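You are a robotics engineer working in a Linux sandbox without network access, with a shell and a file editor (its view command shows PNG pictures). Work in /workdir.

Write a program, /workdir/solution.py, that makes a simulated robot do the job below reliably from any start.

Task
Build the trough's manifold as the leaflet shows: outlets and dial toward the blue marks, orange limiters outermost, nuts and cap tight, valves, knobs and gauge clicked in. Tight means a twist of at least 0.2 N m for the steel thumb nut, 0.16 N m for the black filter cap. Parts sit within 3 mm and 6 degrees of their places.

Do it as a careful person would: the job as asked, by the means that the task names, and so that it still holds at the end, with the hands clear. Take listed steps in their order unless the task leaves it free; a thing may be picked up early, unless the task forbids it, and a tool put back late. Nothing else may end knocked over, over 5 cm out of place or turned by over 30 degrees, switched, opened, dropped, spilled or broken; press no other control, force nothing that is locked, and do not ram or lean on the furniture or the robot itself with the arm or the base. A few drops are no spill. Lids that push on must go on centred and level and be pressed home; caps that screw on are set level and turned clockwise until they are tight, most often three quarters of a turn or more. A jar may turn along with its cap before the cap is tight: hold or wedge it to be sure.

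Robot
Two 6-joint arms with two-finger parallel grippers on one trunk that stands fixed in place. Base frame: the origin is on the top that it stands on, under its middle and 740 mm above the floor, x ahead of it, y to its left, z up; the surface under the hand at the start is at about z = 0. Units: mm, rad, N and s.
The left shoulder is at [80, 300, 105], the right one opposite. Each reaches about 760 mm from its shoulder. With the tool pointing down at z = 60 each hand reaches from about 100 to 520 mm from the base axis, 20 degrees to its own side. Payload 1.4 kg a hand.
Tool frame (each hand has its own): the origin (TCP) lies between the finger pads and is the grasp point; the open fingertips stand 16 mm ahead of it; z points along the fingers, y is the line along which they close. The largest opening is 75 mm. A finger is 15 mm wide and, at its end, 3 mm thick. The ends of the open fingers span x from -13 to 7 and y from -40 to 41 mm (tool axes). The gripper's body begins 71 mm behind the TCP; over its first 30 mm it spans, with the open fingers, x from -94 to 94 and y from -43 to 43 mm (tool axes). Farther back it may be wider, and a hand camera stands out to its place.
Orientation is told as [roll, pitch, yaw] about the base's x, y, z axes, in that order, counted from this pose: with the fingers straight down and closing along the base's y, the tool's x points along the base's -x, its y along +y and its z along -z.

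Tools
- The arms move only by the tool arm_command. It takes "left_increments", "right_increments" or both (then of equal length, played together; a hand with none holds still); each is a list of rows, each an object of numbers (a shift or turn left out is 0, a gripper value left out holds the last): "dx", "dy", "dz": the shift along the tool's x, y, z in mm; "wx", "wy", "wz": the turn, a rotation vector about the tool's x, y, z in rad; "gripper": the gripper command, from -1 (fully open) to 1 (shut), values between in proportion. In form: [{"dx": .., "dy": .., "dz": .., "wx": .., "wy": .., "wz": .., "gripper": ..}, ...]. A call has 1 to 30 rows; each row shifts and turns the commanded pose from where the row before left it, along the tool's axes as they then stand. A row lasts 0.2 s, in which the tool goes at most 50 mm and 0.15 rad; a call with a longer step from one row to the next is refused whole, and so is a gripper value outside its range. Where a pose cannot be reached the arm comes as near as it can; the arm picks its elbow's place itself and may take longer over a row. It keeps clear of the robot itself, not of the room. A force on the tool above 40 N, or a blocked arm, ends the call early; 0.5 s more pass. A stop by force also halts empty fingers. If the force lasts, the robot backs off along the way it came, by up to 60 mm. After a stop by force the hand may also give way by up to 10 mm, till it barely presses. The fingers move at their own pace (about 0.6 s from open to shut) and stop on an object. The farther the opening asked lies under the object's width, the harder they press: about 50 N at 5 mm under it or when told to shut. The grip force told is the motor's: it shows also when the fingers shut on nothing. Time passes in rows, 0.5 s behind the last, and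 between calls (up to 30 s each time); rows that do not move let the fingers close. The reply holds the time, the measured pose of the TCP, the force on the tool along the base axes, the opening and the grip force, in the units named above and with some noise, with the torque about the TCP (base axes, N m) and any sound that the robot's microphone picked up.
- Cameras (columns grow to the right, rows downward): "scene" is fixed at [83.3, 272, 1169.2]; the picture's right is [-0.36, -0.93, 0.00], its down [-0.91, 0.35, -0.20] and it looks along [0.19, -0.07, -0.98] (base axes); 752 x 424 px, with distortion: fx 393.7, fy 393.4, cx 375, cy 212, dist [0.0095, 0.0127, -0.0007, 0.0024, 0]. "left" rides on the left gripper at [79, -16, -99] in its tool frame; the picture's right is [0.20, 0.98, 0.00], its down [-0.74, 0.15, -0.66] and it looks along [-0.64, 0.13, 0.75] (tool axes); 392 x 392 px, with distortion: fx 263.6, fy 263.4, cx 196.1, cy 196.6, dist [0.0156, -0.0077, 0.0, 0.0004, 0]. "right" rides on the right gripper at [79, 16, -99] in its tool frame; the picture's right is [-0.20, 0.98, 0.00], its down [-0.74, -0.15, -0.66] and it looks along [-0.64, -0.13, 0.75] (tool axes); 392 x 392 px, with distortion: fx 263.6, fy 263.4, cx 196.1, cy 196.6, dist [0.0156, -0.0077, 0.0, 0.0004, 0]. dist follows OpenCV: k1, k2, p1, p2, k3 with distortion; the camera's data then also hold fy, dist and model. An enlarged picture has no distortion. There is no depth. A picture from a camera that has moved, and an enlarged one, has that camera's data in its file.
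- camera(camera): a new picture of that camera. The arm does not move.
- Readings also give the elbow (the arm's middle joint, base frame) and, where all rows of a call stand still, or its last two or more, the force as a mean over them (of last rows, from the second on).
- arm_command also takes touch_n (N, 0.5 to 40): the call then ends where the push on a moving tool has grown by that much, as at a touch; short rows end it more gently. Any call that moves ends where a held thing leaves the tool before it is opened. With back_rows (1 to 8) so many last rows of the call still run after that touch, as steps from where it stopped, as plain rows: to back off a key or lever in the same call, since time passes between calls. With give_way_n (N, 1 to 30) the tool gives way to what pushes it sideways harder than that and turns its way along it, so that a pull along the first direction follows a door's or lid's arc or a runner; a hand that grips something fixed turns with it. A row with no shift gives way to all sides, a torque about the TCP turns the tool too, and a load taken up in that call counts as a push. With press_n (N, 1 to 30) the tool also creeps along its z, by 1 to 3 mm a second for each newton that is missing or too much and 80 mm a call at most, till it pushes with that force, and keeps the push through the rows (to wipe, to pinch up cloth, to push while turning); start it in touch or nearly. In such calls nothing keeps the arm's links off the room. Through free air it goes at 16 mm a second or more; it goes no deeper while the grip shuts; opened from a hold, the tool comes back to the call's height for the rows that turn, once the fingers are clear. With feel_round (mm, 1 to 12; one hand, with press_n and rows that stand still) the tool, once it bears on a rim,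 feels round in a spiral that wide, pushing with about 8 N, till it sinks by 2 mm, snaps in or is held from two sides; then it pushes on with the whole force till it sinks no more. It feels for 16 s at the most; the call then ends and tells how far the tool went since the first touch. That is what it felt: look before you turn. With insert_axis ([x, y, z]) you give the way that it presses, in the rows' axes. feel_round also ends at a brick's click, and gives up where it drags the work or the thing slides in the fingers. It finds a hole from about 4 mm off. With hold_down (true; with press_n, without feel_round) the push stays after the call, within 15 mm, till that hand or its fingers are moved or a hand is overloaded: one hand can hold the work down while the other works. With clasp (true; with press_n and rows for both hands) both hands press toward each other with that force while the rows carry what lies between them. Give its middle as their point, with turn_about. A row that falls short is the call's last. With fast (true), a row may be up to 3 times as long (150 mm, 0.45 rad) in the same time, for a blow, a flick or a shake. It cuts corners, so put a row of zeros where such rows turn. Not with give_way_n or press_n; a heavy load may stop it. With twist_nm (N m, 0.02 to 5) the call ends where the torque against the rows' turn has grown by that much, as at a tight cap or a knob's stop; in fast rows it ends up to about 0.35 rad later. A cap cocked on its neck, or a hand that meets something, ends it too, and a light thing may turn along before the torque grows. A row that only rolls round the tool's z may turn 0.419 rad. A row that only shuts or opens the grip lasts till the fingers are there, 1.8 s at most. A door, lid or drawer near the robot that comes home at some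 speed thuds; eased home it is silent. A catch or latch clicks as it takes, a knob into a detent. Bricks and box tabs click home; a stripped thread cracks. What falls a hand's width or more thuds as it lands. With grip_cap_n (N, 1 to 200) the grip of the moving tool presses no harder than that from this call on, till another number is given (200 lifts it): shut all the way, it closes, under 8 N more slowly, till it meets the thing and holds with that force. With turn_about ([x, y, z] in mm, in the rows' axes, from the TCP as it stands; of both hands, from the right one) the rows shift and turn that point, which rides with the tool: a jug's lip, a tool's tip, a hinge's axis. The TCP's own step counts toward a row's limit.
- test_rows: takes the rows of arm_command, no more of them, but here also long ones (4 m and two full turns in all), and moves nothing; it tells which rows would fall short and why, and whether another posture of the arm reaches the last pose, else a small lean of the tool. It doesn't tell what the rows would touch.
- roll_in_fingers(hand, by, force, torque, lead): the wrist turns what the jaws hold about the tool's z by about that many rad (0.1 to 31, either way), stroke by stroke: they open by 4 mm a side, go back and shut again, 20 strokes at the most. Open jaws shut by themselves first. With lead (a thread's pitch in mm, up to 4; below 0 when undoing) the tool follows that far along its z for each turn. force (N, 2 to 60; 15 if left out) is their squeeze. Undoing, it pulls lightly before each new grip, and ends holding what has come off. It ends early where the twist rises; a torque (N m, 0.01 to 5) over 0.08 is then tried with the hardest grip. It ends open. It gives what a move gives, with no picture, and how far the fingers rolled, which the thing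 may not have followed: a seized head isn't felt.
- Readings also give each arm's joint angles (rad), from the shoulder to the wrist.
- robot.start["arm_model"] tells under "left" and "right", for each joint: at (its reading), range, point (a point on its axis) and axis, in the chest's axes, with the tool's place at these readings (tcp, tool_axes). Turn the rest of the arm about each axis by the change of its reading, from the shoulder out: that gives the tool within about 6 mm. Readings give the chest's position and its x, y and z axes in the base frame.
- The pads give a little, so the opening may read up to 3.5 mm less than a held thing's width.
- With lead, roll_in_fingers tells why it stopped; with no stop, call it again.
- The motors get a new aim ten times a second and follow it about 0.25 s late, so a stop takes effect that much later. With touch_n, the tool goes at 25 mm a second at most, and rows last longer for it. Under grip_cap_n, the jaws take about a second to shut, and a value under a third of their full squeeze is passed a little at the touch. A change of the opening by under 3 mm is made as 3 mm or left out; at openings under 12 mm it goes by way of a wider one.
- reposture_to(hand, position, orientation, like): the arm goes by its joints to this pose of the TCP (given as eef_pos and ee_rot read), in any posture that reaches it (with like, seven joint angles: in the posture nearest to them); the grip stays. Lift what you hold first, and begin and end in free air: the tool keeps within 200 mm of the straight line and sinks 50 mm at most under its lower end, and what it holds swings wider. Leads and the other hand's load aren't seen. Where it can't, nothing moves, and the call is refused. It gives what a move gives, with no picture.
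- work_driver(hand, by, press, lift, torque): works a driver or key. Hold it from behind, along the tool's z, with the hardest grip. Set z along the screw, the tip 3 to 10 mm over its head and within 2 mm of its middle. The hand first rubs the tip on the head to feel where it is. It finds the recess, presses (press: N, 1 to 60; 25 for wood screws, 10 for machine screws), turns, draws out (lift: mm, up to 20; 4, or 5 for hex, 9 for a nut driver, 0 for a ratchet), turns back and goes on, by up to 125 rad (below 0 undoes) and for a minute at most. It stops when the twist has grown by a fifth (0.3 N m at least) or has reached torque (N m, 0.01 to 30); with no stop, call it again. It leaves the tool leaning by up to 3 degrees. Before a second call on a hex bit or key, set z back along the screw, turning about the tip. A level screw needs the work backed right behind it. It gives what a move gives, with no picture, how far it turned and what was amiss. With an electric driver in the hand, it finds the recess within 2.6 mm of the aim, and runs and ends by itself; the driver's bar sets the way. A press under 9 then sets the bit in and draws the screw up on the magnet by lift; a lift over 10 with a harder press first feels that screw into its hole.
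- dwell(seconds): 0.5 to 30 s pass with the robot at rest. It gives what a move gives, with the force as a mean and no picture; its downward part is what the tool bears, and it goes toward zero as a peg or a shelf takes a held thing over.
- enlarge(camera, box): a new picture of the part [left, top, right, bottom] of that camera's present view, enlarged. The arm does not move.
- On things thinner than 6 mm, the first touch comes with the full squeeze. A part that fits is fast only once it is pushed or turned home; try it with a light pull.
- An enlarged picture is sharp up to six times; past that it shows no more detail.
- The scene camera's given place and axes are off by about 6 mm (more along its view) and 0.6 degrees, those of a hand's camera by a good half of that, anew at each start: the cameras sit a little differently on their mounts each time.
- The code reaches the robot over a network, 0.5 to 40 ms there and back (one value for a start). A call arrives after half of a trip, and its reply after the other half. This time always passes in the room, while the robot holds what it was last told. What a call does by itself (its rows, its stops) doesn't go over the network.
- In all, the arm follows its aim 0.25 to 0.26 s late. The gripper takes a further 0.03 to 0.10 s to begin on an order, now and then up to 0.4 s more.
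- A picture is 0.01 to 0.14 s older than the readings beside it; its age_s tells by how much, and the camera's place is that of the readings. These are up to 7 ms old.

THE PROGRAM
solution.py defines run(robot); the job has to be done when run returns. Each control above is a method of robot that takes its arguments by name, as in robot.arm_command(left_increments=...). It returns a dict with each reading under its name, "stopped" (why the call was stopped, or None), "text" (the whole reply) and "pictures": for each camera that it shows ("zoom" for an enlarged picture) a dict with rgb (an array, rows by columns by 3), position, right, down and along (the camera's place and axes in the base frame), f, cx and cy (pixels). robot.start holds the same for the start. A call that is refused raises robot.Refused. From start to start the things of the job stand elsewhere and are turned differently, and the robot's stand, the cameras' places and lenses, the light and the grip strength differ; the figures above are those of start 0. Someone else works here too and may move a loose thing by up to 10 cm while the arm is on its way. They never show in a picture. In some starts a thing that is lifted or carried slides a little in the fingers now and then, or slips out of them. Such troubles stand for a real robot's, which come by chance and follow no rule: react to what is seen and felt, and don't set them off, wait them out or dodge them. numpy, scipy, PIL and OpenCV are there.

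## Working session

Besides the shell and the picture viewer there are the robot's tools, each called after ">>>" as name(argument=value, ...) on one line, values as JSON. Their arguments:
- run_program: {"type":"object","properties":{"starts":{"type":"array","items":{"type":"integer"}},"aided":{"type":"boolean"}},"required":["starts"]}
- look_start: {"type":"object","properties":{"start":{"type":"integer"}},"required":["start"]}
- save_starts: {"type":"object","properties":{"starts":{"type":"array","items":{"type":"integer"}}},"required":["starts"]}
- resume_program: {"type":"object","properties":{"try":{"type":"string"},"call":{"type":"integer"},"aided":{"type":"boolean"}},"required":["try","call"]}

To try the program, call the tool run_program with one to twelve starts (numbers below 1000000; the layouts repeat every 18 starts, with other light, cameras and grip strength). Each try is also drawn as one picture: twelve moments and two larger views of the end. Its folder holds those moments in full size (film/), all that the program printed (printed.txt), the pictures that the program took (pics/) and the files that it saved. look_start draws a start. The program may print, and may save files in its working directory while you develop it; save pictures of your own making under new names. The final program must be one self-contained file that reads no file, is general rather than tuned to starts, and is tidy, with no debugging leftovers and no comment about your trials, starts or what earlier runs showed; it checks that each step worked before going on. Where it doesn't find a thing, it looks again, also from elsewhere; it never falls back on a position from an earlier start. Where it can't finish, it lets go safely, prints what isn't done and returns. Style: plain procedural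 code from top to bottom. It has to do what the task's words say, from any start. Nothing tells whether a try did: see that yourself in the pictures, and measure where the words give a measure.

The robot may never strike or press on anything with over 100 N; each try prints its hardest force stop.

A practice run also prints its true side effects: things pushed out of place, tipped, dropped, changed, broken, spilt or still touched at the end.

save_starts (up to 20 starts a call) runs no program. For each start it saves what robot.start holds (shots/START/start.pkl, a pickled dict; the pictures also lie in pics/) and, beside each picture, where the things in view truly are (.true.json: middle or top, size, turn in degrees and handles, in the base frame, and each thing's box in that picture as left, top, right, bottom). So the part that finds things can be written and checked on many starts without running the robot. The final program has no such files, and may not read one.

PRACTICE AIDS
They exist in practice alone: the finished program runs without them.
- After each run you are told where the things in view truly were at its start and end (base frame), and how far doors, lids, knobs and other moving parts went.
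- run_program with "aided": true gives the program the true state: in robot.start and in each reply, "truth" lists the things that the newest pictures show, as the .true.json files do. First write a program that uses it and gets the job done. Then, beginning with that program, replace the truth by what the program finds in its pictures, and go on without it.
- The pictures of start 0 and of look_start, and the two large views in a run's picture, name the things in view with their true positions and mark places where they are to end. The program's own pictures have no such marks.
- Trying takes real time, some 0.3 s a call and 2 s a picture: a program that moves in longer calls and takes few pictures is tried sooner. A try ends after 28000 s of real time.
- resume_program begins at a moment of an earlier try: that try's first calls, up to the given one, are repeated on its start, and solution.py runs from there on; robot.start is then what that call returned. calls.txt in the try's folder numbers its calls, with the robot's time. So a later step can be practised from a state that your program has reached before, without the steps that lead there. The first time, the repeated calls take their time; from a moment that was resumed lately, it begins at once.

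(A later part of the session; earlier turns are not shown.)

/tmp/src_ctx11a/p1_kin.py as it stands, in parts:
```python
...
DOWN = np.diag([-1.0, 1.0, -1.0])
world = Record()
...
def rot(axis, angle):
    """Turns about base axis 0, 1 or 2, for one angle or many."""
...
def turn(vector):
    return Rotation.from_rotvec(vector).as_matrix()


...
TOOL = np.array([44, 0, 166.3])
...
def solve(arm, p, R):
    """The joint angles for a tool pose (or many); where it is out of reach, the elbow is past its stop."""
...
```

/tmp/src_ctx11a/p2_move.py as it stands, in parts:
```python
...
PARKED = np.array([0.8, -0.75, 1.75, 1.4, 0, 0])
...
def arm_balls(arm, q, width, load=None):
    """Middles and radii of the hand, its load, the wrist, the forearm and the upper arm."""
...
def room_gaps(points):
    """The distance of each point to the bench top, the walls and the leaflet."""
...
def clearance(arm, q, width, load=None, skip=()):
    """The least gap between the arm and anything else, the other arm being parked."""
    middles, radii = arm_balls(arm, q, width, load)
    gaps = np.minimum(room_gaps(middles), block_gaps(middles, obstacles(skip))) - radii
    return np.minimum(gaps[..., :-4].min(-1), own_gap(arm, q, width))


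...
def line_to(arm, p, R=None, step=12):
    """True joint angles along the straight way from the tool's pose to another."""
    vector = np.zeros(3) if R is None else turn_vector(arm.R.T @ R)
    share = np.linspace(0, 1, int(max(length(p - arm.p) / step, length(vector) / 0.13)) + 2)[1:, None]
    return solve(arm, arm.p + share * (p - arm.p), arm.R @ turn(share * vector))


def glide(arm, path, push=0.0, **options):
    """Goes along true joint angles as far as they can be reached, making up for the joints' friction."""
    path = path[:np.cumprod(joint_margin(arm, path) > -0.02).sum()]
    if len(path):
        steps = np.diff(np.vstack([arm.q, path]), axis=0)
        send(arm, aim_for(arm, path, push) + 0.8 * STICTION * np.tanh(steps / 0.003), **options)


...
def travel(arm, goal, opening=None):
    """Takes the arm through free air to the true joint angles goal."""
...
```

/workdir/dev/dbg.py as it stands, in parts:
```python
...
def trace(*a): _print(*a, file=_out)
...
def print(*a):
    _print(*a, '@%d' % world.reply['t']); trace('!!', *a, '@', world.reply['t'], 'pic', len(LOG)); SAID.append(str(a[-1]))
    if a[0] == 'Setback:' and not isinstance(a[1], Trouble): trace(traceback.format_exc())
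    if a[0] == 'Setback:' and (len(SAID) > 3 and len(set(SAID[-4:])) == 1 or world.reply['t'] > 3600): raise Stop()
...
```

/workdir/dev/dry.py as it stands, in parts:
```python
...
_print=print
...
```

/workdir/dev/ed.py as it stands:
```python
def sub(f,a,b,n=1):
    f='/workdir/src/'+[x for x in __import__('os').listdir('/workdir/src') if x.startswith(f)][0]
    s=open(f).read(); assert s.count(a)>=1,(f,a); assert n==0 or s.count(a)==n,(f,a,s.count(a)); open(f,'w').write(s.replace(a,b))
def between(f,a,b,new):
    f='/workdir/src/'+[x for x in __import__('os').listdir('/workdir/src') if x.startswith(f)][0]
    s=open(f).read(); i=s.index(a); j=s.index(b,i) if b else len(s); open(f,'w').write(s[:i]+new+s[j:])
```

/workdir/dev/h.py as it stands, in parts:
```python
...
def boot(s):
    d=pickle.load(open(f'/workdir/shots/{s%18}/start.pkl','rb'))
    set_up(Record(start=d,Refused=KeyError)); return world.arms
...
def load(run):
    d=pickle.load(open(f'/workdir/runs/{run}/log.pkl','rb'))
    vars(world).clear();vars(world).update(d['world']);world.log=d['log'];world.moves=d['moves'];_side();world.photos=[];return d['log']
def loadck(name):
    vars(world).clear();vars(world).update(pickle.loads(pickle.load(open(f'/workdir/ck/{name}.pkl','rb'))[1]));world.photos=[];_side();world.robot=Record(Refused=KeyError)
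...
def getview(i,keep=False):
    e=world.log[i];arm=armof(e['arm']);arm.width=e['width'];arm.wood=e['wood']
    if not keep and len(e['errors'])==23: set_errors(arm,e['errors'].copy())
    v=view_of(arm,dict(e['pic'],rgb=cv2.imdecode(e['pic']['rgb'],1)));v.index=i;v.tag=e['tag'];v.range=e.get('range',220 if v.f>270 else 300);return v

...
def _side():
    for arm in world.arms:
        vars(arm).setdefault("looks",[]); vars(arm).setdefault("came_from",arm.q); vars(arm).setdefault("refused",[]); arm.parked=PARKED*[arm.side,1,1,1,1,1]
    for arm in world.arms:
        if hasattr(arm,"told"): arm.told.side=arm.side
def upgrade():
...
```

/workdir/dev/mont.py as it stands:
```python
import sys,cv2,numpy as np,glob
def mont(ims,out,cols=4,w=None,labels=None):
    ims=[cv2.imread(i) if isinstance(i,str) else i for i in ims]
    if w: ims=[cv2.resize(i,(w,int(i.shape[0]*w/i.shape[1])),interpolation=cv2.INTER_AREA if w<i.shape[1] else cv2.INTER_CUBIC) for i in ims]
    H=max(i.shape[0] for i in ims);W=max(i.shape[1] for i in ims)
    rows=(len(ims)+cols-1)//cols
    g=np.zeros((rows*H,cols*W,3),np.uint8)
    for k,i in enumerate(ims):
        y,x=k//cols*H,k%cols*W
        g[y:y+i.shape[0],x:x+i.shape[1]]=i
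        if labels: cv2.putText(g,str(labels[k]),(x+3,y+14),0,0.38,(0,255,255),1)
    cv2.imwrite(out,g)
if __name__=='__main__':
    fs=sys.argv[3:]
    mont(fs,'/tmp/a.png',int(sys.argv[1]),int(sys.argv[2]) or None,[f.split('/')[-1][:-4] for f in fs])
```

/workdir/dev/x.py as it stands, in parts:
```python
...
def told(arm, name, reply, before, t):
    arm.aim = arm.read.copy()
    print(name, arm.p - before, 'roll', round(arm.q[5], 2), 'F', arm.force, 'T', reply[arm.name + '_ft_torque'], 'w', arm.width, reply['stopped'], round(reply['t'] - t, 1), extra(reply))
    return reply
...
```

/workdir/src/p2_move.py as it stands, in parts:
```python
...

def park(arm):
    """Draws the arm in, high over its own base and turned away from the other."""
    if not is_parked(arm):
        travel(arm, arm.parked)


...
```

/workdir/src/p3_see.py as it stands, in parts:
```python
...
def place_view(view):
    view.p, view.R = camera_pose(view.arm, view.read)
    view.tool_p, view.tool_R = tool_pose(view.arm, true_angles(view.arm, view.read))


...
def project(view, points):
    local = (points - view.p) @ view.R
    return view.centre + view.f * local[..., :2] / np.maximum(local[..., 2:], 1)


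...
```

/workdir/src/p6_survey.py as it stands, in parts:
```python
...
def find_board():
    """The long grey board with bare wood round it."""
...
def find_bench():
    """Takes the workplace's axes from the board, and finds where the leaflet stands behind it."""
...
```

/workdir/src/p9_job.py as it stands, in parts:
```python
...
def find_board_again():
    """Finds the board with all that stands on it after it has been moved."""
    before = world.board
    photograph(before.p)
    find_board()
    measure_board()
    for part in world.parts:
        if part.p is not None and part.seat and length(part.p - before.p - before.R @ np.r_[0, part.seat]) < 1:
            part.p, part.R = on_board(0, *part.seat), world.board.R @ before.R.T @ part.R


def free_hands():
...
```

View /workdir/runs/037_start47/film.png

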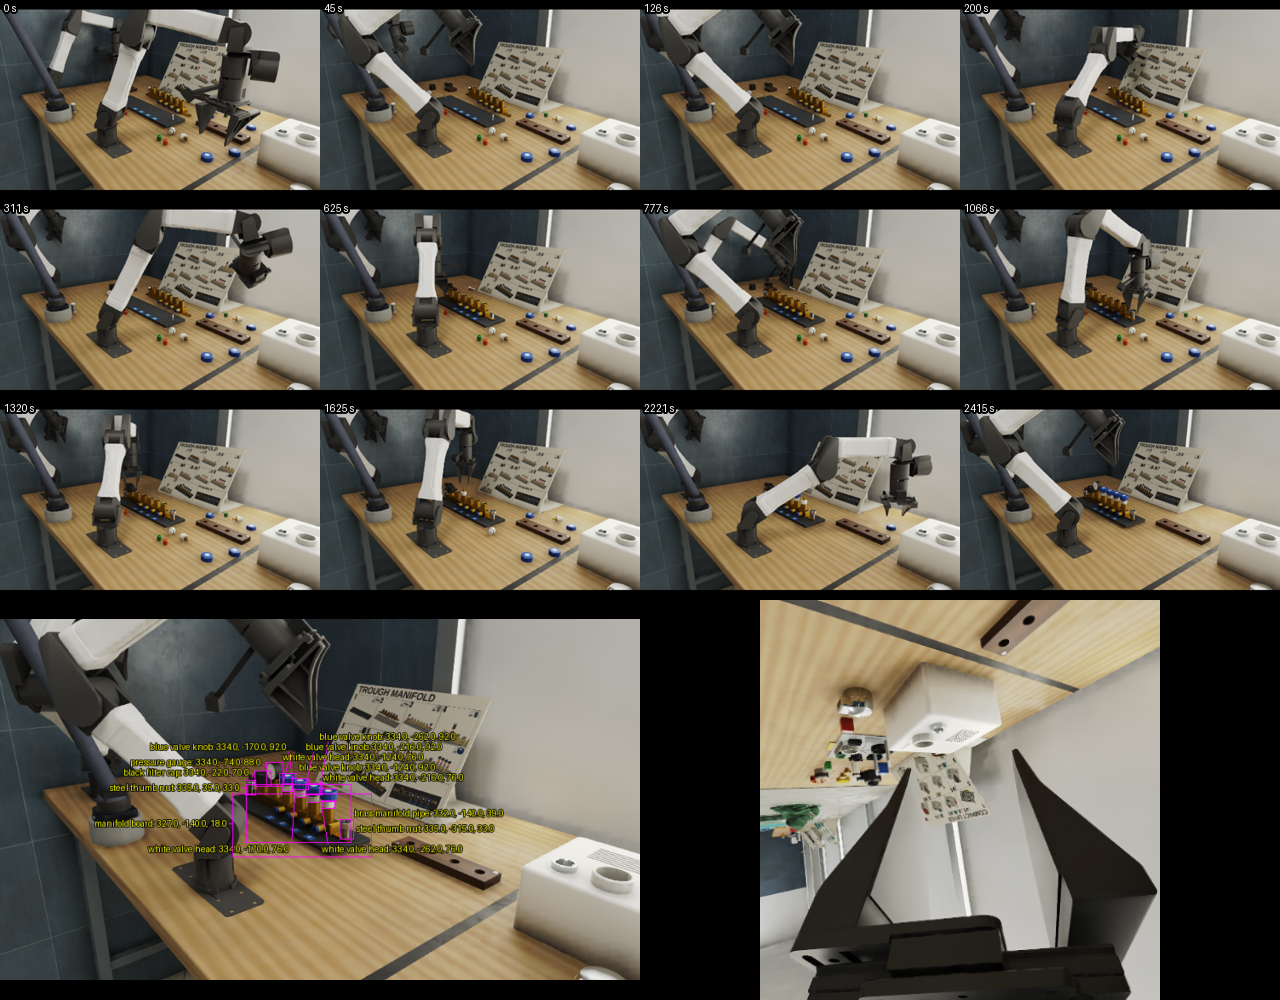

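```bash
cd /workdir; export OMP_NUM_THREADS=1 OPENBLAS_NUM_THREADS=1; cat > /tmp/t.py <<'E'
exec(open('/workdir/dev/h.py').read())
log=load('039_start112')
ims=[]
for i in (307,220,12):
    v=getview(i,keep=True); place_view(v)
    im=cv2.resize(v.rgb[:,:,::-1],None,fx=1.5,fy=1.5)
    for y,z,c in ((570,0,(0,0,255)),(600,0,(0,255,255)),(570,-740,(0,0,255)),(600,-740,(0,255,255)),(650,-740,(0,255,0)),(700,-740,(255,255,0))):
        pts=world.bench.p+np.array([[x,y,z] for x in range(-1200,400,20)])@world.bench.R.T
        pts=pts[(pts-v.p)@v.R[:,2]>50]
        for u in project(v,pts): cv2.circle(im,tuple((u*1.5).astype(int)),2,c,-1)
    ims.append(im)
cv2.imwrite('/tmp/a.png',np.hstack(ims))
E
python /tmp/t.py
```

```text
(no output)
```

View /tmp/a.png

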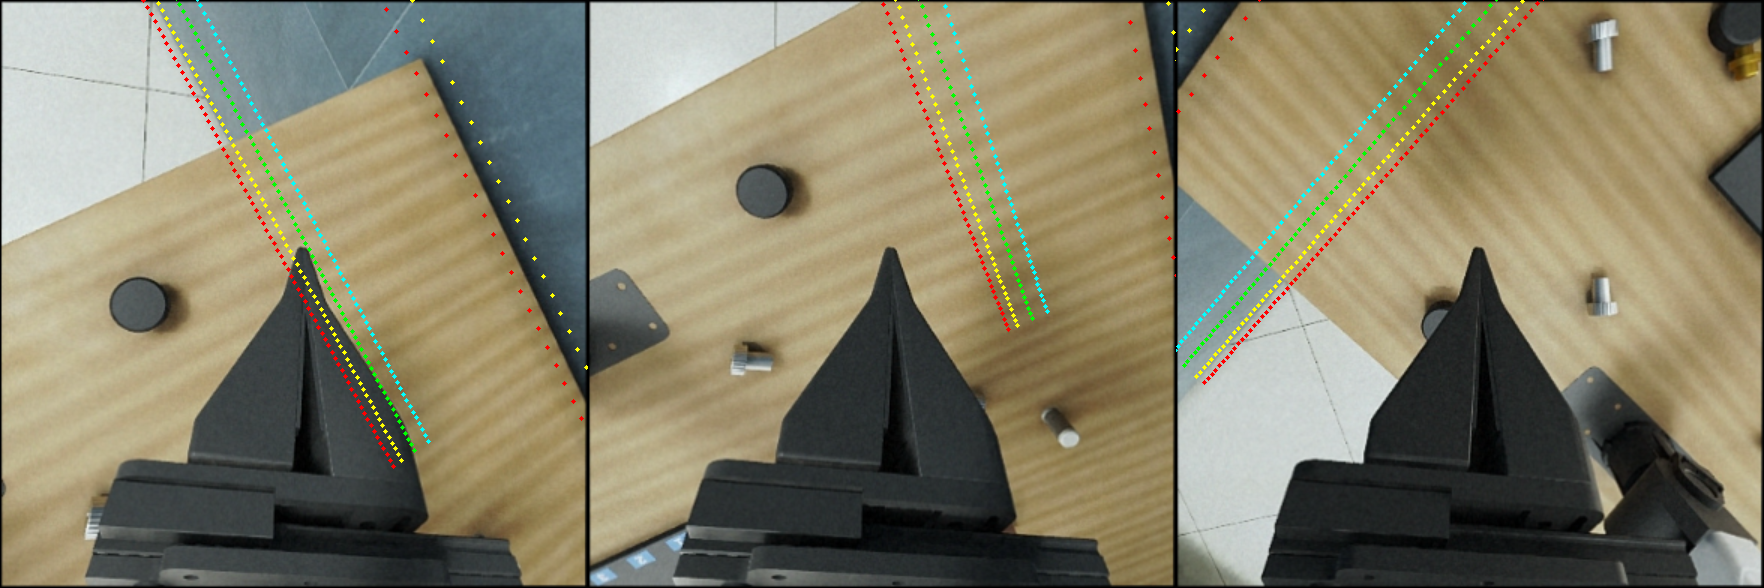

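```bash
cd /workdir; export OMP_NUM_THREADS=1 OPENBLAS_NUM_THREADS=1; for r in 039_start108 039_start109 039_start122 037_start21 037_start37 037_start59; do echo == $r; ls -la --time-style=full-iso runs/$r | awk '{print $5,$7,$9}' | tail -n +4 | tr '\n' ';'; echo; tail -2 runs/$r/trace.txt 2>/dev/null| cut -c1-200; grep -c . runs/$r/calls.txt; done; ls -la --time-style=full-iso runs/039_*/trace.txt | awk '{print $7,$9}'; grep -n "parked\|PARKED" src/*.py | cut -c1-160
```

```text
== 039_start108
20480 15:18:58.131527377 .link;20480 15:04:43.617454126 pics;0 14:44:38.431463694 printed.txt;111663 14:44:37.873347838 solution.py;4894 15:07:22.195505860 trace.txt;
   twist [2.  4.9] [6.  4.3] [-1.1  0.4  0.7]
   twist [2.  6.3] [6.  4.3] [-0.7  1.8  0.8]
== 039_start109
20480 15:07:10.875505510 .link;20480 15:07:10.831505508 pics;0 14:45:02.163464428 printed.txt;111663 14:45:01.497697714 solution.py;678 15:02:37.243497049 trace.txt;
part nut grey [106.6 572.9   7.3] 77 15
part filter grey [225.6 725.4   0. ] 3 6
== 039_start122
20480 15:18:58.123527377 .link;20480 15:06:20.355900341 pics;0 14:44:58.426774227 printed.txt;111663 14:44:57.892800242 solution.py;3612 15:18:58.083527376 trace.txt;
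   twist [1.  4.5] [4.  5.8] [0.  0.9 2.6]
   twist [2.  3.7] [4.  5.8] [-0.1  1.4  2.9]
== 037_start21
20480 12:07:54.997031276 .link;20480 11:53:08.189565076 pics;0 11:33:40.764139423 printed.txt;111055 11:33:40.242647118 solution.py;3963 12:07:54.955172949 trace.txt;
   idle [-0.2  0.6 -0.1]
  gripped nut 23.8 42.0
== 037_start37
20480 11:56:11.435151197 .link;20480 11:52:11.708831618 pics;0 11:33:40.807109437 printed.txt;111055 11:33:40.237451832 solution.py;4314 11:56:09.115151125 trace.txt;
   twist [-2.  -0.3] [ 8.  16.8] [-0.8 -0.  -2. ]
   twist [-4.  -5.3] [ 8.  16.8] [-0.5  1.1 -1.6]
== 037_start59
33586 00:00:00.000000000 calls.txt;4096 12:57:48.903265518 film;1511997 00:00:00.000000000 film.png;29763566 12:56:17.779262701 log.pkl;36864 12:56:16.515262662 pics;12 12:56:17.700129030 printed.txt;111055 11:33:38.600061839 solution.py;31893 12:56:17.700129030 trace.txt;
=== CHECKPOINT 18end t 2322.6 cpu 306
!! BUILT @ 2322.6 pic 412
1464
15:07:22.195505860 runs/039_start108/trace.txt
15:02:37.243497049 runs/039_start109/trace.txt
16:12:20.865521261 runs/039_start110/trace.txt
16:10:07.987622294 runs/039_start111/trace.txt
15:48:26.663582058 runs/039_start112/trace.txt
16:09:55.160109848 runs/039_start117/trace.txt
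16:05:56.449314824 runs/039_start118/trace.txt
16:03:53.099610703 runs/039_start120/trace.txt
15:18:58.083527376 runs/039_start122/trace.txt
16:11:02.886430912 runs/039_start123/trace.txt
16:14:55.502293702 runs/039_start124/trace.txt
16:05:26.019613576 runs/039_start125/trace.txt
src/p2_move.py:17:PARKED = np.array([0.8, -0.75, 1.75, 1.4, 0, 0])
src/p2_move.py:77:    other_middles, other_radii = arm_balls(arm.other.told, arm.other.parked, 75)
src/p2_move.py:89:    """The least gap between the arm and anything else, the other arm being parked."""
src/p2_move.py:227:    if goal is not arm.parked and world.bench is not None:
src/p2_move.py:236:        return np.r_[q[0], PARKED[1:4], q[4:] * [0.3, 1]]
src/p2_move.py:258:    if not is_parked(arm):
src/p2_move.py:259:        travel(arm, arm.parked)
src/p2_move.py:262:def is_parked(arm):
src/p2_move.py:263:    return abs(arm.q - arm.parked).max() < 0.2
src/p5_setup.py:11:    arm = Record(name=name, side=side, told=told, first=solve(told, p, R), parked=PARKED * [side, 1, 1, 1, 1, 1],
src/p6_survey.py:425:        costs = far / distance + 0.15 * abs(q - arm.q).max(1) + 0.5 * is_parked(arm)grep: runs/039_start108/calls.txt: No such file or directory
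grep: runs/039_start109/calls.txt: No such file or directory
grep: runs/039_start122/calls.txt: No such file or directory
grep: runs/037_start21/calls.txt: No such file or directory
grep: runs/037_start37/calls.txt: No such file or directory
```

```bash
cd /workdir; export OMP_NUM_THREADS=1 OPENBLAS_NUM_THREADS=1; cat > /tmp/e.py <<'E'
exec(open('/workdir/dev/ed.py').read())
sub('p2','PARKED = np.array([0.8, -0.75, 1.75, 1.4, 0, 0])','PARKED = np.array([0.3, -0.75, 1.75, 1.4, 0, 0])')
sub('p2','''def park(arm):
    """Draws the arm in, high over its own base and turned away from the other."""
''','''def choose_parking(arm):
    """Turns the arm's parking posture away from the other arm, as far as the wall leaves room."""
    postures = np.array([np.r_[arm.side * yaw, PARKED[1:]] for yaw in np.arange(0.8, -0.1, -0.1)])
    middles, radii = arm_balls(arm, postures, 75)
    arm.parked = postures[np.minimum((room_gaps(middles) - radii).min(1), 10).argmax()]


def park(arm):
    """Draws the arm in, high over its own base."""
''')
sub('p6','''    find_board()
    find_bench()


def on_bench''','''    find_board()
    find_bench()
    for arm in world.arms:
        choose_parking(arm)


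def on_bench''')
s=open('/workdir/dev/h.py').read()
s=s.replace('arm.parked=PARKED*[arm.side,1,1,1,1,1]\n    for arm in world.arms:\n        if hasattr(arm,"told"): arm.told.side=arm.side','arm.parked=PARKED*[arm.side,1,1,1,1,1]\n    for arm in world.arms:\n        if hasattr(arm,"told"): arm.told.side=arm.side; choose_parking(arm)')
open('/workdir/dev/h.py','w').write(s)
E
python /tmp/e.py; grep -n choose_parking dev/h.py | cut -c1-100; cat > /tmp/t.py <<'E'
import sys; sys.argv=['x']; exec(open('/workdir/dev/mc.py').read())
for L in (0,7,11,16):
    loadck(f'L{L}')
    _print(L,world.bench.p.round(),[(a.parked[0].round(2),round(float(clearance(a,a.parked,75)),1)) for a in world.arms])
# first look with the new first parking
boot(11)
def photo(arm): return None
for arm in world.arms:
    glide(arm, line_to(arm, arm.p + 25 * Z, turn(-0.1 * Y) @ arm.R), opening=0)
    for yaw in (-0.9, 0, 0.9):
        R = rot(2, yaw * arm.side) @ rot(1, -0.2) @ DOWN
        travel(arm, solve(arm, arm.base + [215, 0, 325] + R @ TOOL, R))
        m,r=arm_balls(arm,arm.q,0); _print(arm.name,yaw,arm.q,(abs(m[:,1])+r).max().round(),round(float(clearance(arm,arm.q,0))))
    park(arm); m,r=arm_balls(arm,arm.q,0); _print((abs(m[:,1])+r).max().round())
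E
python /tmp/t.py; python dev/dry.py L0 L1 L2 L3 L4 L5 L6 L7 L8 > /tmp/o1 2>&1 & python dev/dry.py L9 L10 L11 L12 L13 L14 L15 L16 L17 > /tmp/o2 2>&1; wait; cat /tmp/o1 /tmp/o2 | awk '{s=$0; n=gsub(/!!/,"!!"); print $1,$2,"setbacks",n, gsub(/\+/,"+"), (s~/FAILED/?"FAILED":"")}' | tr '\n' ';'; grep -h L11 /tmp/o2
```

```text
51:        if hasattr(arm,"told"): arm.told.side=arm.side; choose_parking(arm)
0 [335. 261.   0.] [(np.float64(0.8), 66.5), (np.float64(-0.8), 68.0)]
7 [285.   9.   0.] [(np.float64(0.8), 58.1), (np.float64(-0.8), 62.8)]
11 [ 334. -144.    0.] [(np.float64(0.3), 21.6), (np.float64(-0.8), 67.2)]
16 [337. -41.   0.] [(np.float64(0.8), 64.9), (np.float64(-0.8), 56.3)]
left -0.9 [ 0.   -0.22  1.9   1.35  0.16  0.89] 399.0 93
left 0 [ 0.   -0.24  1.92  1.28  0.    0.  ] 354.0 52
left 0.9 [ 0.   -0.22  1.9   1.35 -0.16 -0.89] 375.0 125
392.0
right -0.9 [ 0.   -0.22  1.9   1.35 -0.16 -0.89] 400.0 93
right 0 [ 0.   -0.24  1.92  1.28  0.    0.  ] 355.0 52
right 0.9 [ 0.   -0.22  1.9   1.35  0.16  0.89] 376.0 125
393.0
L0 14 setbacks 0 3 ;L1 10 setbacks 0 3 ;L2 12 setbacks 0 3 ;L3 15 setbacks 0 4 ;L4 17 setbacks 0 6 ;L5 13 setbacks 0 3 ;L6 17 setbacks 0 3 ;L7 14 setbacks 0 3 ;L8 9 setbacks 0 2 ;L9 13 setbacks 0 4 ;L10 16 setbacks 0 5 ;L11 11 setbacks 0 2 ;L12 10 setbacks 0 1 ;L13 14 setbacks 0 5 ;L14 11 setbacks 0 3 ;L15 11 setbacks 0 1 ;L16 17 setbacks 0 4 ;L17 10 setbacks 0 4 ;L11 11 pip:r2.8/0>0 nut:r3.0/28>50 scr28 nut:l2.3/16>15 + nut:r2.3/22>55 scr21 fil:l1.3/38>38 cap:l2.8/0>0 scr31 lim:r2.8/0>0 lim:r2.8/0>0 lim:r2.4/10>10 lim:r2.8/0>0 val:r3.0/15>75 val:r3.0/50>40 val:r2.1/18>75 val:r2.5/21>20 + val:r3.0/45>45 kno:r3.0/0>0 kno:r3.0/0>0 kno:r3.0/0>0 kno:r2.0/10>10 gau:l3.0/7>85 gr-2.27,0
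```

```bash
cd /workdir; cat dev/mk.sh dev/lint.py; cat > dev/tidy.py <<'E'
"""src without trace lines -> argv[1]"""
import glob, sys, re
s = ''.join(open(f).read() for f in sorted(glob.glob('/workdir/src/p*.py')))
s = ''.join(l for l in s.splitlines(True) if not l.lstrip().startswith('trace('))
compile(s, 'x', 'exec')
open(sys.argv[1], 'w').write(s)
print(len(s.splitlines()), 'lines; longest', max(map(len, s.splitlines())), '; trace left', s.count('trace'))
E
python dev/tidy.py /tmp/tidy.py; python dev/lint.py; awk 'length>120{print FILENAME":"FNR": "length}' /tmp/tidy.py
```

```text
#!/bin/bash
cd /workdir; cat src/p*.py dev/dbg.py "$@" > solution.py
"""poor man's pyflakes: undefined globals, unused globals and locals"""
import ast,sys,builtins,symtable
f=sys.argv[1] if len(sys.argv)>1 else '/workdir/solution.py'
src=open(f).read();t=symtable.symtable(src,f,'exec')
defined={s.get_name() for s in t.get_symbols() if s.is_assigned() or s.is_imported() or s.is_namespace()}
used={s.get_name() for s in t.get_symbols() if s.is_referenced()}
def walk(tb):
    for c in tb.get_children():
        free={s.get_name() for cc in allc(c) for s in cc.get_symbols() if s.is_free()}
        for s in c.get_symbols():
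            n=s.get_name()
            if s.is_global() and s.is_referenced():
                used.add(n)
                if n not in defined and not hasattr(builtins,n): print('undefined',n,'in',c.get_name())
            if s.is_local() and not s.is_referenced() and n not in free and n!='_' and n[0]!='.' and c.get_type()=='function': print('unused local',n,'in',c.get_name())
        walk(c)
def allc(tb):
    for c in tb.get_children():
        yield c; yield from allc(c)
walk(t);print('unused globals',sorted(defined-used))
2306 lines; longest 123 ; trace left 0
unused local width in hand_balls
unused local x in hand_balls
unused local z in hand_balls
unused local radius in hand_balls
unused local gap in hand_balls
unused local drawn_in in travel
unused local hidden in lathe
unused local reach in joined
unused local smooth in slopes_of
unused local directions in slide_search
unused local maps in colour_share
unused local spread in find_shape
unused local colour in pipe_shape
unused local corners in pipe_shape
unused local pose in blocks_at
unused local x in flat_box
unused local y in flat_box
unused local half_y in flat_box
unused local top in flat_box
unused local point in ground_under
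unused local radii in would_show
unused local middle in resting_poses
unused local height in resting_poses
unused local view in identify
unused local ground in identify
unused local spread in identify
unused local key in genexpr
unused local kind in loose_parts
unused local colour in loose_parts
unused local b in gather_parts
unused local form in fit_in_photos
unused local R in fit_in_photos
unused local spread in fit_in_photos
unused local way in find_pipe
unused local first in find_pipe
unused local costs in look_at
unused local tips in grips_for
unused local tall in grips_for
unused local crossing in grips_for
unused local depth in grips_for
unused local grips in relay_move
unused local ease in turning_runs
unused globals ['run']
/tmp/tidy.py:238: 123
/tmp/tidy.py:240: 121
/tmp/tidy.py:871: 121
/tmp/tidy.py:1144: 122
```

```bash
cd /workdir; sh dev/mk.sh; python -c "import ast;ast.parse(open('solution.py').read())"; cp -r src /tmp/src_batch040; df -h /workdir | tail -1
```

```text
/dev/vda        252G   12G   70G  15% /
```

>>> run_program(starts=[216,217,220,203,204,205,206,209,211,212,207,214])

```text
start 216: the program ran to its end; ended at 2393 s after 1489 calls; force stops 0; side effects: none; picture: runs/040_start216/film.png
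truly, at the start (base frame, mm): brass manifold pipe middle [487.0, 276.0, 27.0], turned -89.0 degrees; mesh filter middle [218.0, 644.0, 20.0], turned 132.0 degrees; orange flow limiter middle [511.0, 34.0, 9.0], turned 4.0 degrees; green flow limiter middle [199.0, 125.0, 9.0], turned 92.0 degrees; green flow limiter middle [152.0, -199.0, 9.0], turned -82.0 degrees; orange flow limiter middle [233.0, -52.0, 9.0], turned 38.0 degrees; steel thumb nut middle [320.0, 562.0, 11.0], turned 80.0 degrees; steel thumb nut middle [222.0, 587.0, 11.0], turned 164.0 degrees; black filter cap middle [311.0, 714.0, 14.0], turned 152.0 degrees; white valve head middle [409.0, 210.0, 12.0], turned -177.0 degrees; blue valve knob middle [250.0, -158.0, 8.0], turned -70.0 degrees; white valve head middle [162.0, -280.0, 12.0], turned -141.0 degrees; blue valve knob middle [596.0, -27.0, 8.0], turned -4.0 degrees; white valve head middle [211.0, 183.0, 12.0], turned -10.0 degrees; blue valve knob middle [563.0, -135.0, 8.0], turned -134.0 degrees; white valve head middle [285.0, -9.0, 12.0], turned 51.0 degrees
truly, at the end (base frame, mm): brass manifold pipe middle [332.0, 260.0, 39.0], turned -90.0 degrees; steel thumb nut middle [334.0, 435.0, 33.0], turned 85.0 degrees; steel thumb nut middle [334.0, 85.0, 33.0], turned 173.0 degrees; black filter cap middle [333.0, 378.0, 70.0], turned -159.0 degrees; blue valve knob middle [333.0, 276.0, 92.0], turned 8.0 degrees; blue valve knob middle [333.0, 138.0, 92.0], turned 35.0 degrees; blue valve knob middle [333.0, 184.0, 92.0], turned 167.0 degrees; white valve head middle [333.0, 276.0, 76.0], turned -128.0 degrees; blue valve knob middle [333.0, 230.0, 92.0], turned -86.0 degrees; pressure gauge middle [333.0, 326.0, 88.0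], turned -91.0 degrees; air nozzle middle [255.0, -410.0, 21.0], turned -90.0 degrees; red fuse carrier middle [265.0, -525.0, 16.0], turned -90.0 degrees; white dryer cover middle [415.0, -365.0, 56.0], turned -90.0 degrees; manifold board middle [326.0, 260.0, 18.0], turned -90.0 degrees; teal button cap middle [385.0, -535.0, 10.0], turned -90.0 degrees; brown heater middle [505.0, -525.0, 39.0], turned -90.0 degrees
Setback: the knob is not where it had been @1844
BUILT @2386

start 217: the program ran to its end; ended at 2333 s after 1470 calls; force stops 0; side effects: none; picture: runs/040_start217/film.png
truly, at the start (base frame, mm): brass manifold pipe middle [416.0, 334.0, 27.0], turned -98.0 degrees; mesh filter middle [229.0, 724.0, 20.0], turned 162.0 degrees; orange flow limiter middle [391.0, 99.0, 9.0], turned 97.0 degrees; green flow limiter middle [121.0, 200.0, 9.0], turned -112.0 degrees; orange flow limiter middle [-12.0, 149.0, 9.0], turned -118.0 degrees; steel thumb nut middle [158.0, 770.0, 11.0], turned 65.0 degrees; steel thumb nut middle [118.0, 581.0, 11.0], turned -137.0 degrees; black filter cap middle [536.0, 608.0, 14.0], turned -173.0 degrees; white valve head middle [329.0, 50.0, 15.0], turned -159.0 degrees; blue valve knob middle [505.0, -59.0, 8.0], turned 70.0 degrees; white valve head middle [164.0, 46.0, 12.0], turned -180.0 degrees; blue valve knob middle [56.0, -161.0, 8.0], turned -39.0 degrees; white valve head middle [96.0, 119.0, 12.0], turned -36.0 degrees; white valve head middle [303.0, -168.0, 12.0], turned 15.0 degrees; blue valve knob middle [456.0, -147.0, 8.0], turned 8.0 degrees; pressure gauge middle [290.0, 602.0, 11.0], turned -146.0 degrees
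truly, at the end (base frame, mm): brass manifold pipe middle [282.0, 309.0, 39.0], turned -90.0 degrees; blue valve knob middle [284.0, 187.0, 92.0], turned -38.0 degrees; blue valve knob middle [284.0, 325.0, 92.0], turned -113.0 degrees; white valve head middle [284.0, 325.0, 76.0], turned -87.0 degrees; pressure gauge middle [284.0, 375.0, 88.0], turned -90.0 degrees; air nozzle middle [205.0, -360.0, 21.0], turned -90.0 degrees; red fuse carrier middle [215.0, -475.0, 16.0], turned -90.0 degrees; manifold board middle [277.0, 308.0, 18.0], turned -90.0 degrees; white dryer cover middle [365.0, -315.0, 56.0], turned -90.0 degrees; teal button cap middle [335.0, -485.0, 10.0], turned -90.0 degrees; brown heater middle [455.0, -475.0, 39.0], turned -90.0 degrees; dryer wall plate middle [307.0, -660.0, 41.0], turned -90.0 degrees
BUILT @2326

start 220: the simulator could not run this start; take another

start 203: the simulator could not run this start; take another

start 204: the program ran to its end; ended at 2546 s after 1552 calls; force stops 0; side effects: none; picture: runs/040_start204/film.png
truly, at the start (base frame, mm): brass manifold pipe middle [480.0, 67.0, 27.0], turned -91.0 degrees; mesh filter middle [503.0, 302.0, 20.0], turned -4.0 degrees; green flow limiter middle [503.0, -393.0, 9.0], turned -151.0 degrees; green flow limiter middle [549.0, -246.0, 9.0], turned -33.0 degrees; orange flow limiter middle [170.0, -317.0, 9.0], turned 97.0 degrees; steel thumb nut middle [258.0, 324.0, 11.0], turned 119.0 degrees; white valve head middle [495.0, -343.0, 12.0], turned -68.0 degrees; blue valve knob middle [222.0, 80.0, 8.0], turned -41.0 degrees; white valve head middle [220.0, -362.0, 12.0], turned -22.0 degrees; white valve head middle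 [239.0, -254.0, 12.0], turned 57.0 degrees; blue valve knob middle [114.0, -47.0, 8.0], turned 11.0 degrees; white valve head middle [482.0, -232.0, 12.0], turned 171.0 degrees; blue valve knob middle [303.0, -314.0, 8.0], turned -97.0 degrees; pressure gauge middle [327.0, 385.0, 11.0], turned -76.0 degrees; manifold leaflet middle [633.0, 161.0, 133.0], turned -90.0 degrees; manifold board middle [327.0, 60.0, 18.0], turned -90.0 degrees
truly, at the end (base frame, mm): brass manifold pipe middle [332.0, 60.0, 39.0], turned -90.0 degrees; steel thumb nut middle [335.0, -115.0, 33.0], turned 158.0 degrees; black filter cap middle [334.0, 178.0, 70.0], turned 76.0 degrees; white valve head middle [334.0, 76.0, 76.0], turned 162.0 degrees; blue valve knob middle [334.0, -16.0, 92.0], turned -151.0 degrees; blue valve knob middle [334.0, 76.0, 92.0], turned 95.0 degrees; blue valve knob middle [334.0, 30.0, 92.0], turned 62.0 degrees; white valve head middle [334.0, -16.0, 76.0], turned 160.0 degrees; blue valve knob middle [334.0, -62.0, 92.0], turned -159.0 degrees; pressure gauge middle [334.0, 126.0, 88.0], turned -89.0 degrees; air nozzle middle [255.0, -610.0, 21.0], turned -90.0 degrees; white dryer cover middle [415.0, -565.0, 56.0], turned -90.0 degrees; red fuse carrier middle [265.0, -725.0, 16.0], turned -90.0 degrees
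BUILT @2539

start 205: the program ran to its end; ended at 2379 s after 1488 calls; force stops 0; side effects: none; picture: runs/040_start205/film.png
truly, at the start (base frame, mm): brass manifold pipe middle [435.0, 29.0, 27.0], turned -88.0 degrees; mesh filter middle [543.0, 263.0, 20.0], turned 164.0 degrees; orange flow limiter middle [59.0, -168.0, 9.0], turned -17.0 degrees; green flow limiter middle [290.0, -355.0, 9.0], turned -67.0 degrees; green flow limiter middle [121.0, -70.0, 9.0], turned -21.0 degrees; steel thumb nut middle [423.0, 389.0, 11.0], turned -159.0 degrees; steel thumb nut middle [364.0, 124.0, 11.0], turned 18.0 degrees; black filter cap middle [240.0, 440.0, 14.0], turned 142.0 degrees; white valve head middle [491.0, -397.0, 12.0], turned -8.0 degrees; blue valve knob middle [583.0, -253.0, 8.0], turned -168.0 degrees; white valve head middle [424.0, -199.0, 12.0], turned -14.0 degrees; blue valve knob middle [427.0, -380.0, 8.0], turned 130.0 degrees; white valve head middle [476.0, -269.0, 12.0], turned 71.0 degrees; blue valve knob middle [219.0, -397.0, 8.0], turned -111.0 degrees; blue valve knob middle [183.0, -7.0, 8.0], turned 17.0 degrees; pressure gauge middle [37.0, 106.0, 11.0], turned -87.0 degrees
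truly, at the end (base frame, mm): brass manifold pipe middle [283.0, 11.0, 39.0], turned -90.0 degrees; steel thumb nut middle [283.0, -164.0, 33.0], turned 155.0 degrees; black filter cap middle [285.0, 129.0, 70.0], turned 141.0 degrees; white valve head middle [284.0, 27.0, 76.0], turned 160.0 degrees; blue valve knob middle [283.0, -111.0, 92.0], turned -138.0 degrees; white valve head middle [284.0, -65.0, 76.0], turned 171.0 degrees; blue valve knob middle [284.0, -19.0, 92.0], turned 70.0 degrees; white valve head middle [284.0, -19.0, 76.0], turned -172.0 degrees; blue valve knob middle [284.0, -65.0, 92.0], turned -132.0 degrees; white valve head middle [283.0, -111.0, 76.0], turned -112.0 degrees; blue valve knob middle [284.0, 27.0, 92.0], turned -112.0 degrees; pressure gauge middle [285.0, 77.0, 88.0], turned -90.0 degrees; white dryer cover middle [365.0, -615.0, 56.0], turned -90.0 degrees; air nozzle middle [205.0, -660.0, 21.0], turned -90.0 degrees
Setback: the valve is not where it had been @1736
BUILT @2374

start 206: the program ran to its end; ended at 2525 s after 1533 calls; force stops 0; side effects: none; picture: runs/040_start206/film.png
truly, at the start (base frame, mm): brass manifold pipe middle [464.0, 183.0, 27.0], turned -96.0 degrees; mesh filter middle [487.0, 411.0, 20.0], turned -8.0 degrees; orange flow limiter middle [591.0, -204.0, 9.0], turned 85.0 degrees; green flow limiter middle [242.0, -281.0, 9.0], turned 80.0 degrees; green flow limiter middle [491.0, -97.0, 9.0], turned -77.0 degrees; orange flow limiter middle [484.0, -219.0, 9.0], turned 118.0 degrees; steel thumb nut middle [262.0, 434.0, 11.0], turned -35.0 degrees; steel thumb nut middle [405.0, 522.0, 11.0], turned -112.0 degrees; black filter cap middle [390.0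, 617.0, 14.0], turned 147.0 degrees; white valve head middle [74.0, -102.0, 12.0], turned -139.0 degrees; blue valve knob middle [224.0, -15.0, 8.0], turned -90.0 degrees; white valve head middle [173.0, 155.0, 12.0], turned -126.0 degrees; blue valve knob middle [483.0, -46.0, 8.0], turned 157.0 degrees; white valve head middle [224.0, -84.0, 12.0], turned -47.0 degrees; blue valve knob middle [277.0, -193.0, 8.0], turned 174.0 degrees; pressure gauge middle [337.0, 433.0, 11.0], turned -171.0 degrees
truly, at the end (base frame, mm): brass manifold pipe middle [331.0, 159.0, 39.0], turned -89.0 degrees; steel thumb nut middle [330.0, 335.0, 33.0], turned 70.0 degrees; steel thumb nut middle [335.0, -15.0, 33.0], turned 156.0 degrees; black filter cap middle [331.0, 277.0, 70.0], turned -152.0 degrees; white valve head middle [332.0, 129.0, 76.0], turned -151.0 degrees; blue valve knob middle [332.0, 129.0, 92.0], turned -15.0 degrees; white valve head middle [333.0, 83.0, 76.0], turned -59.0 degrees; blue valve knob middle [332.0, 175.0, 92.0], turned -49.0 degrees; white valve head middle [333.0, 37.0, 76.0], turned 179.0 degrees; blue valve knob middle [333.0, 83.0, 92.0], turned -153.0 degrees; white valve head middle [332.0, 175.0, 76.0], turned -148.0 degrees; blue valve knob middle [333.0, 37.0, 92.0], turned 84.0 degrees; pressure gauge middle [331.0, 225.0, 88.0], turned -90.0 degrees; air nozzle middle [255.0, -510.0, 21.0], turned -90.0 degrees; white dryer cover middle [415.0, -465.0, 56.0], turned -90.0 degrees; red fuse carrier middle [265.0, -625.0, 16.0], turned -90.0 degrees
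Setback: the cap is not tight @1335
BUILT @2519

start 209: the program ran to its end; ended at 2377 s after 1506 calls; force stops 0; side effects: none; picture: runs/040_start209/film.png
truly, at the start (base frame, mm): brass manifold pipe middle [453.0, -134.0, 27.0], turned -97.0 degrees; mesh filter middle [72.0, 30.0, 20.0], turned -13.0 degrees; orange flow limiter middle [235.0, -130.0, 9.0], turned -55.0 degrees; green flow limiter middle [551.0, -407.0, 9.0], turned -79.0 degrees; green flow limiter middle [202.0, -395.0, 9.0], turned 7.0 degrees; orange flow limiter middle [200.0, -430.0, 9.0], turned 60.0 degrees; steel thumb nut middle [540.0, 88.0, 11.0], turned -58.0 degrees; steel thumb nut middle [312.0, 171.0, 11.0], turned 76.0 degrees; black filter cap middle [376.0, 244.0, 14.0], turned 130.0 degrees; white valve head middle [268.0, -383.0, 12.0], turned -150.0 degrees; blue valve knob middle [494.0, -369.0, 8.0], turned -163.0 degrees; white valve head middle [265.0, -450.0, 12.0], turned 80.0 degrees; blue valve knob middle [238.0, -568.0, 8.0], turned -52.0 degrees; white valve head middle [154.0, -184.0, 12.0], turned 72.0 degrees; blue valve knob middle [324.0, -602.0, 8.0], turned 180.0 degrees; white valve head middle [544.0, -466.0, 12.0], turned -42.0 degrees
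truly, at the end (base frame, mm): brass manifold pipe middle [332.0, -140.0, 39.0], turned -90.0 degrees; steel thumb nut middle [335.0, -315.0, 33.0], turned -70.0 degrees; steel thumb nut middle [333.0, 35.0, 33.0], turned 105.0 degrees; black filter cap middle [333.0, -22.0, 70.0], turned -170.0 degrees; blue valve knob middle [333.0, -170.0, 92.0], turned -152.0 degrees; blue valve knob middle [334.0, -216.0, 92.0], turned 19.0 degrees; white valve head middle [334.0, -262.0, 76.0], turned -148.0 degrees; blue valve knob middle [333.0, -124.0, 92.0], turned -120.0 degrees; blue valve knob middle [334.0, -262.0, 92.0], turned -17.0 degrees; pressure gauge middle [333.0, -74.0, 88.0], turned -90.0 degrees; manifold board middle [326.0, -140.0, 18.0], turned -90.0 degrees
BUILT @2371

start 211: the simulator could not run this start; take another

start 212: the simulator could not run this start; take another

start 207: the program ran to its end; ended at 2549 s after 1570 calls; force stops 0; side effects: none; picture: runs/040_start207/film.png
truly, at the start (base frame, mm): brass manifold pipe middle [474.0, 138.0, 27.0], turned -88.0 degrees; mesh filter middle [142.0, 452.0, 20.0], turned -6.0 degrees; orange flow limiter middle [221.0, 85.0, 9.0], turned 68.0 degrees; green flow limiter middle [91.0, -182.0, 9.0], turned -36.0 degrees; green flow limiter middle [268.0, -274.0, 9.0], turned 75.0 degrees; orange flow limiter middle [379.0, -70.0, 9.0], turned 130.0 degrees; steel thumb nut middle [441.0, 505.0, 12.0], turned -6.0 degrees; steel thumb nut middle [396.0, 446.0, 11.0], turned 161.0 degrees; black filter cap middle [370.0, 541.0, 14.0], turned 116.0 degrees; white valve head middle [197.0, -186.0, 12.0], turned 20.0 degrees; blue valve knob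 middle [545.0, -135.0, 8.0], turned 84.0 degrees; white valve head middle [607.0, -85.0, 12.0], turned 148.0 degrees; blue valve knob middle [159.0, 66.0, 8.0], turned 20.0 degrees; white valve head middle [354.0, -178.0, 12.0], turned 9.0 degrees; blue valve knob middle [552.0, -265.0, 8.0], turned 139.0 degrees; white valve head middle [268.0, -339.0, 12.0], turned -69.0 degrees
truly, at the end (base frame, mm): brass manifold pipe middle [331.0, 159.0, 39.0], turned -90.0 degrees; steel thumb nut middle [331.0, 335.0, 33.0], turned 49.0 degrees; steel thumb nut middle [335.0, -15.0, 33.0], turned 140.0 degrees; black filter cap middle [332.0, 277.0, 70.0], turned 116.0 degrees; white valve head middle [333.0, 83.0, 76.0], turned -151.0 degrees; blue valve knob middle [333.0, 37.0, 92.0], turned 133.0 degrees; blue valve knob middle [333.0, 129.0, 92.0], turned 161.0 degrees; blue valve knob middle [333.0, 83.0, 92.0], turned -172.0 degrees; blue valve knob middle [333.0, 175.0, 92.0], turned -4.0 degrees; pressure gauge middle [332.0, 225.0, 88.0], turned -89.0 degrees; air nozzle middle [255.0, -510.0, 21.0], turned -90.0 degrees; white dryer cover middle [415.0, -465.0, 56.0], turned -90.0 degrees; red fuse carrier middle [265.0, -625.0, 16.0], turned -90.0 degrees; manifold board middle [325.0, 160.0, 18.0], turned -89.0 degrees; teal button cap middle [385.0, -635.0, 10.0], turned -90.0 degrees
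BUILT @2545

start 214: the program ran to its end; ended at 2834 s after 1712 calls; force stops 0; side effects: none; picture: runs/040_start214/film.png
truly, at the start (base frame, mm): brass manifold pipe middle [485.0, -52.0, 27.0], turned -89.0 degrees; mesh filter middle [340.0, 416.0, 20.0], turned -63.0 degrees; orange flow limiter middle [97.0, -453.0, 9.0], turned 173.0 degrees; green flow limiter middle [182.0, -513.0, 9.0], turned -154.0 degrees; green flow limiter middle [281.0, -543.0, 9.0], turned -78.0 degrees; steel thumb nut middle [250.0, 229.0, 11.0], turned 155.0 degrees; steel thumb nut middle [189.0, 145.0, 11.0], turned 130.0 degrees; black filter cap middle [525.0, 279.0, 14.0], turned -132.0 degrees; white valve head middle [261.0, -428.0, 12.0], turned 154.0 degrees; blue valve knob middle [295.0, -342.0, 8.0], turned -57.0 degrees; blue valve knob middle [518.0, -300.0, 8.0], turned -18.0 degrees; white valve head middle [536.0, -398.0, 12.0], turned 111.0 degrees; blue valve knob middle [87.0, -155.0, 8.0], turned -90.0 degrees; white valve head middle [332.0, -466.0, 12.0], turned -79.0 degrees; blue valve knob middle [629.0, -479.0, 8.0], turned -136.0 degrees; pressure gauge middle [92.0, 45.0, 11.0], turned -7.0 degrees
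truly, at the end (base frame, mm): brass manifold pipe middle [328.0, -41.0, 39.0], turned -90.0 degrees; steel thumb nut middle [331.0, -215.0, 33.0], turned -127.0 degrees; steel thumb nut middle [329.0, 135.0, 33.0], turned 138.0 degrees; black filter cap middle [329.0, 77.0, 70.0], turned 146.0 degrees; white valve head middle [330.0, -25.0, 76.0], turned 171.0 degrees; blue valve knob middle [330.0, -71.0, 92.0], turned -118.0 degrees; blue valve knob middle [330.0, -25.0, 92.0], turned 171.0 degrees; blue valve knob middle [330.0, -117.0, 92.0], turned 159.0 degrees; blue valve knob middle [330.0, -163.0, 92.0], turned -68.0 degrees; pressure gauge middle [329.0, 25.0, 88.0], turned -89.0 degrees; air nozzle middle [255.0, -710.0, 21.0], turned -90.0 degrees; white dryer cover middle [415.0, -665.0, 56.0], turned -90.0 degrees
Setback: the limiter is not where it had been @1503
Setback: the board is not where it had been @2642
BUILT @2827
```

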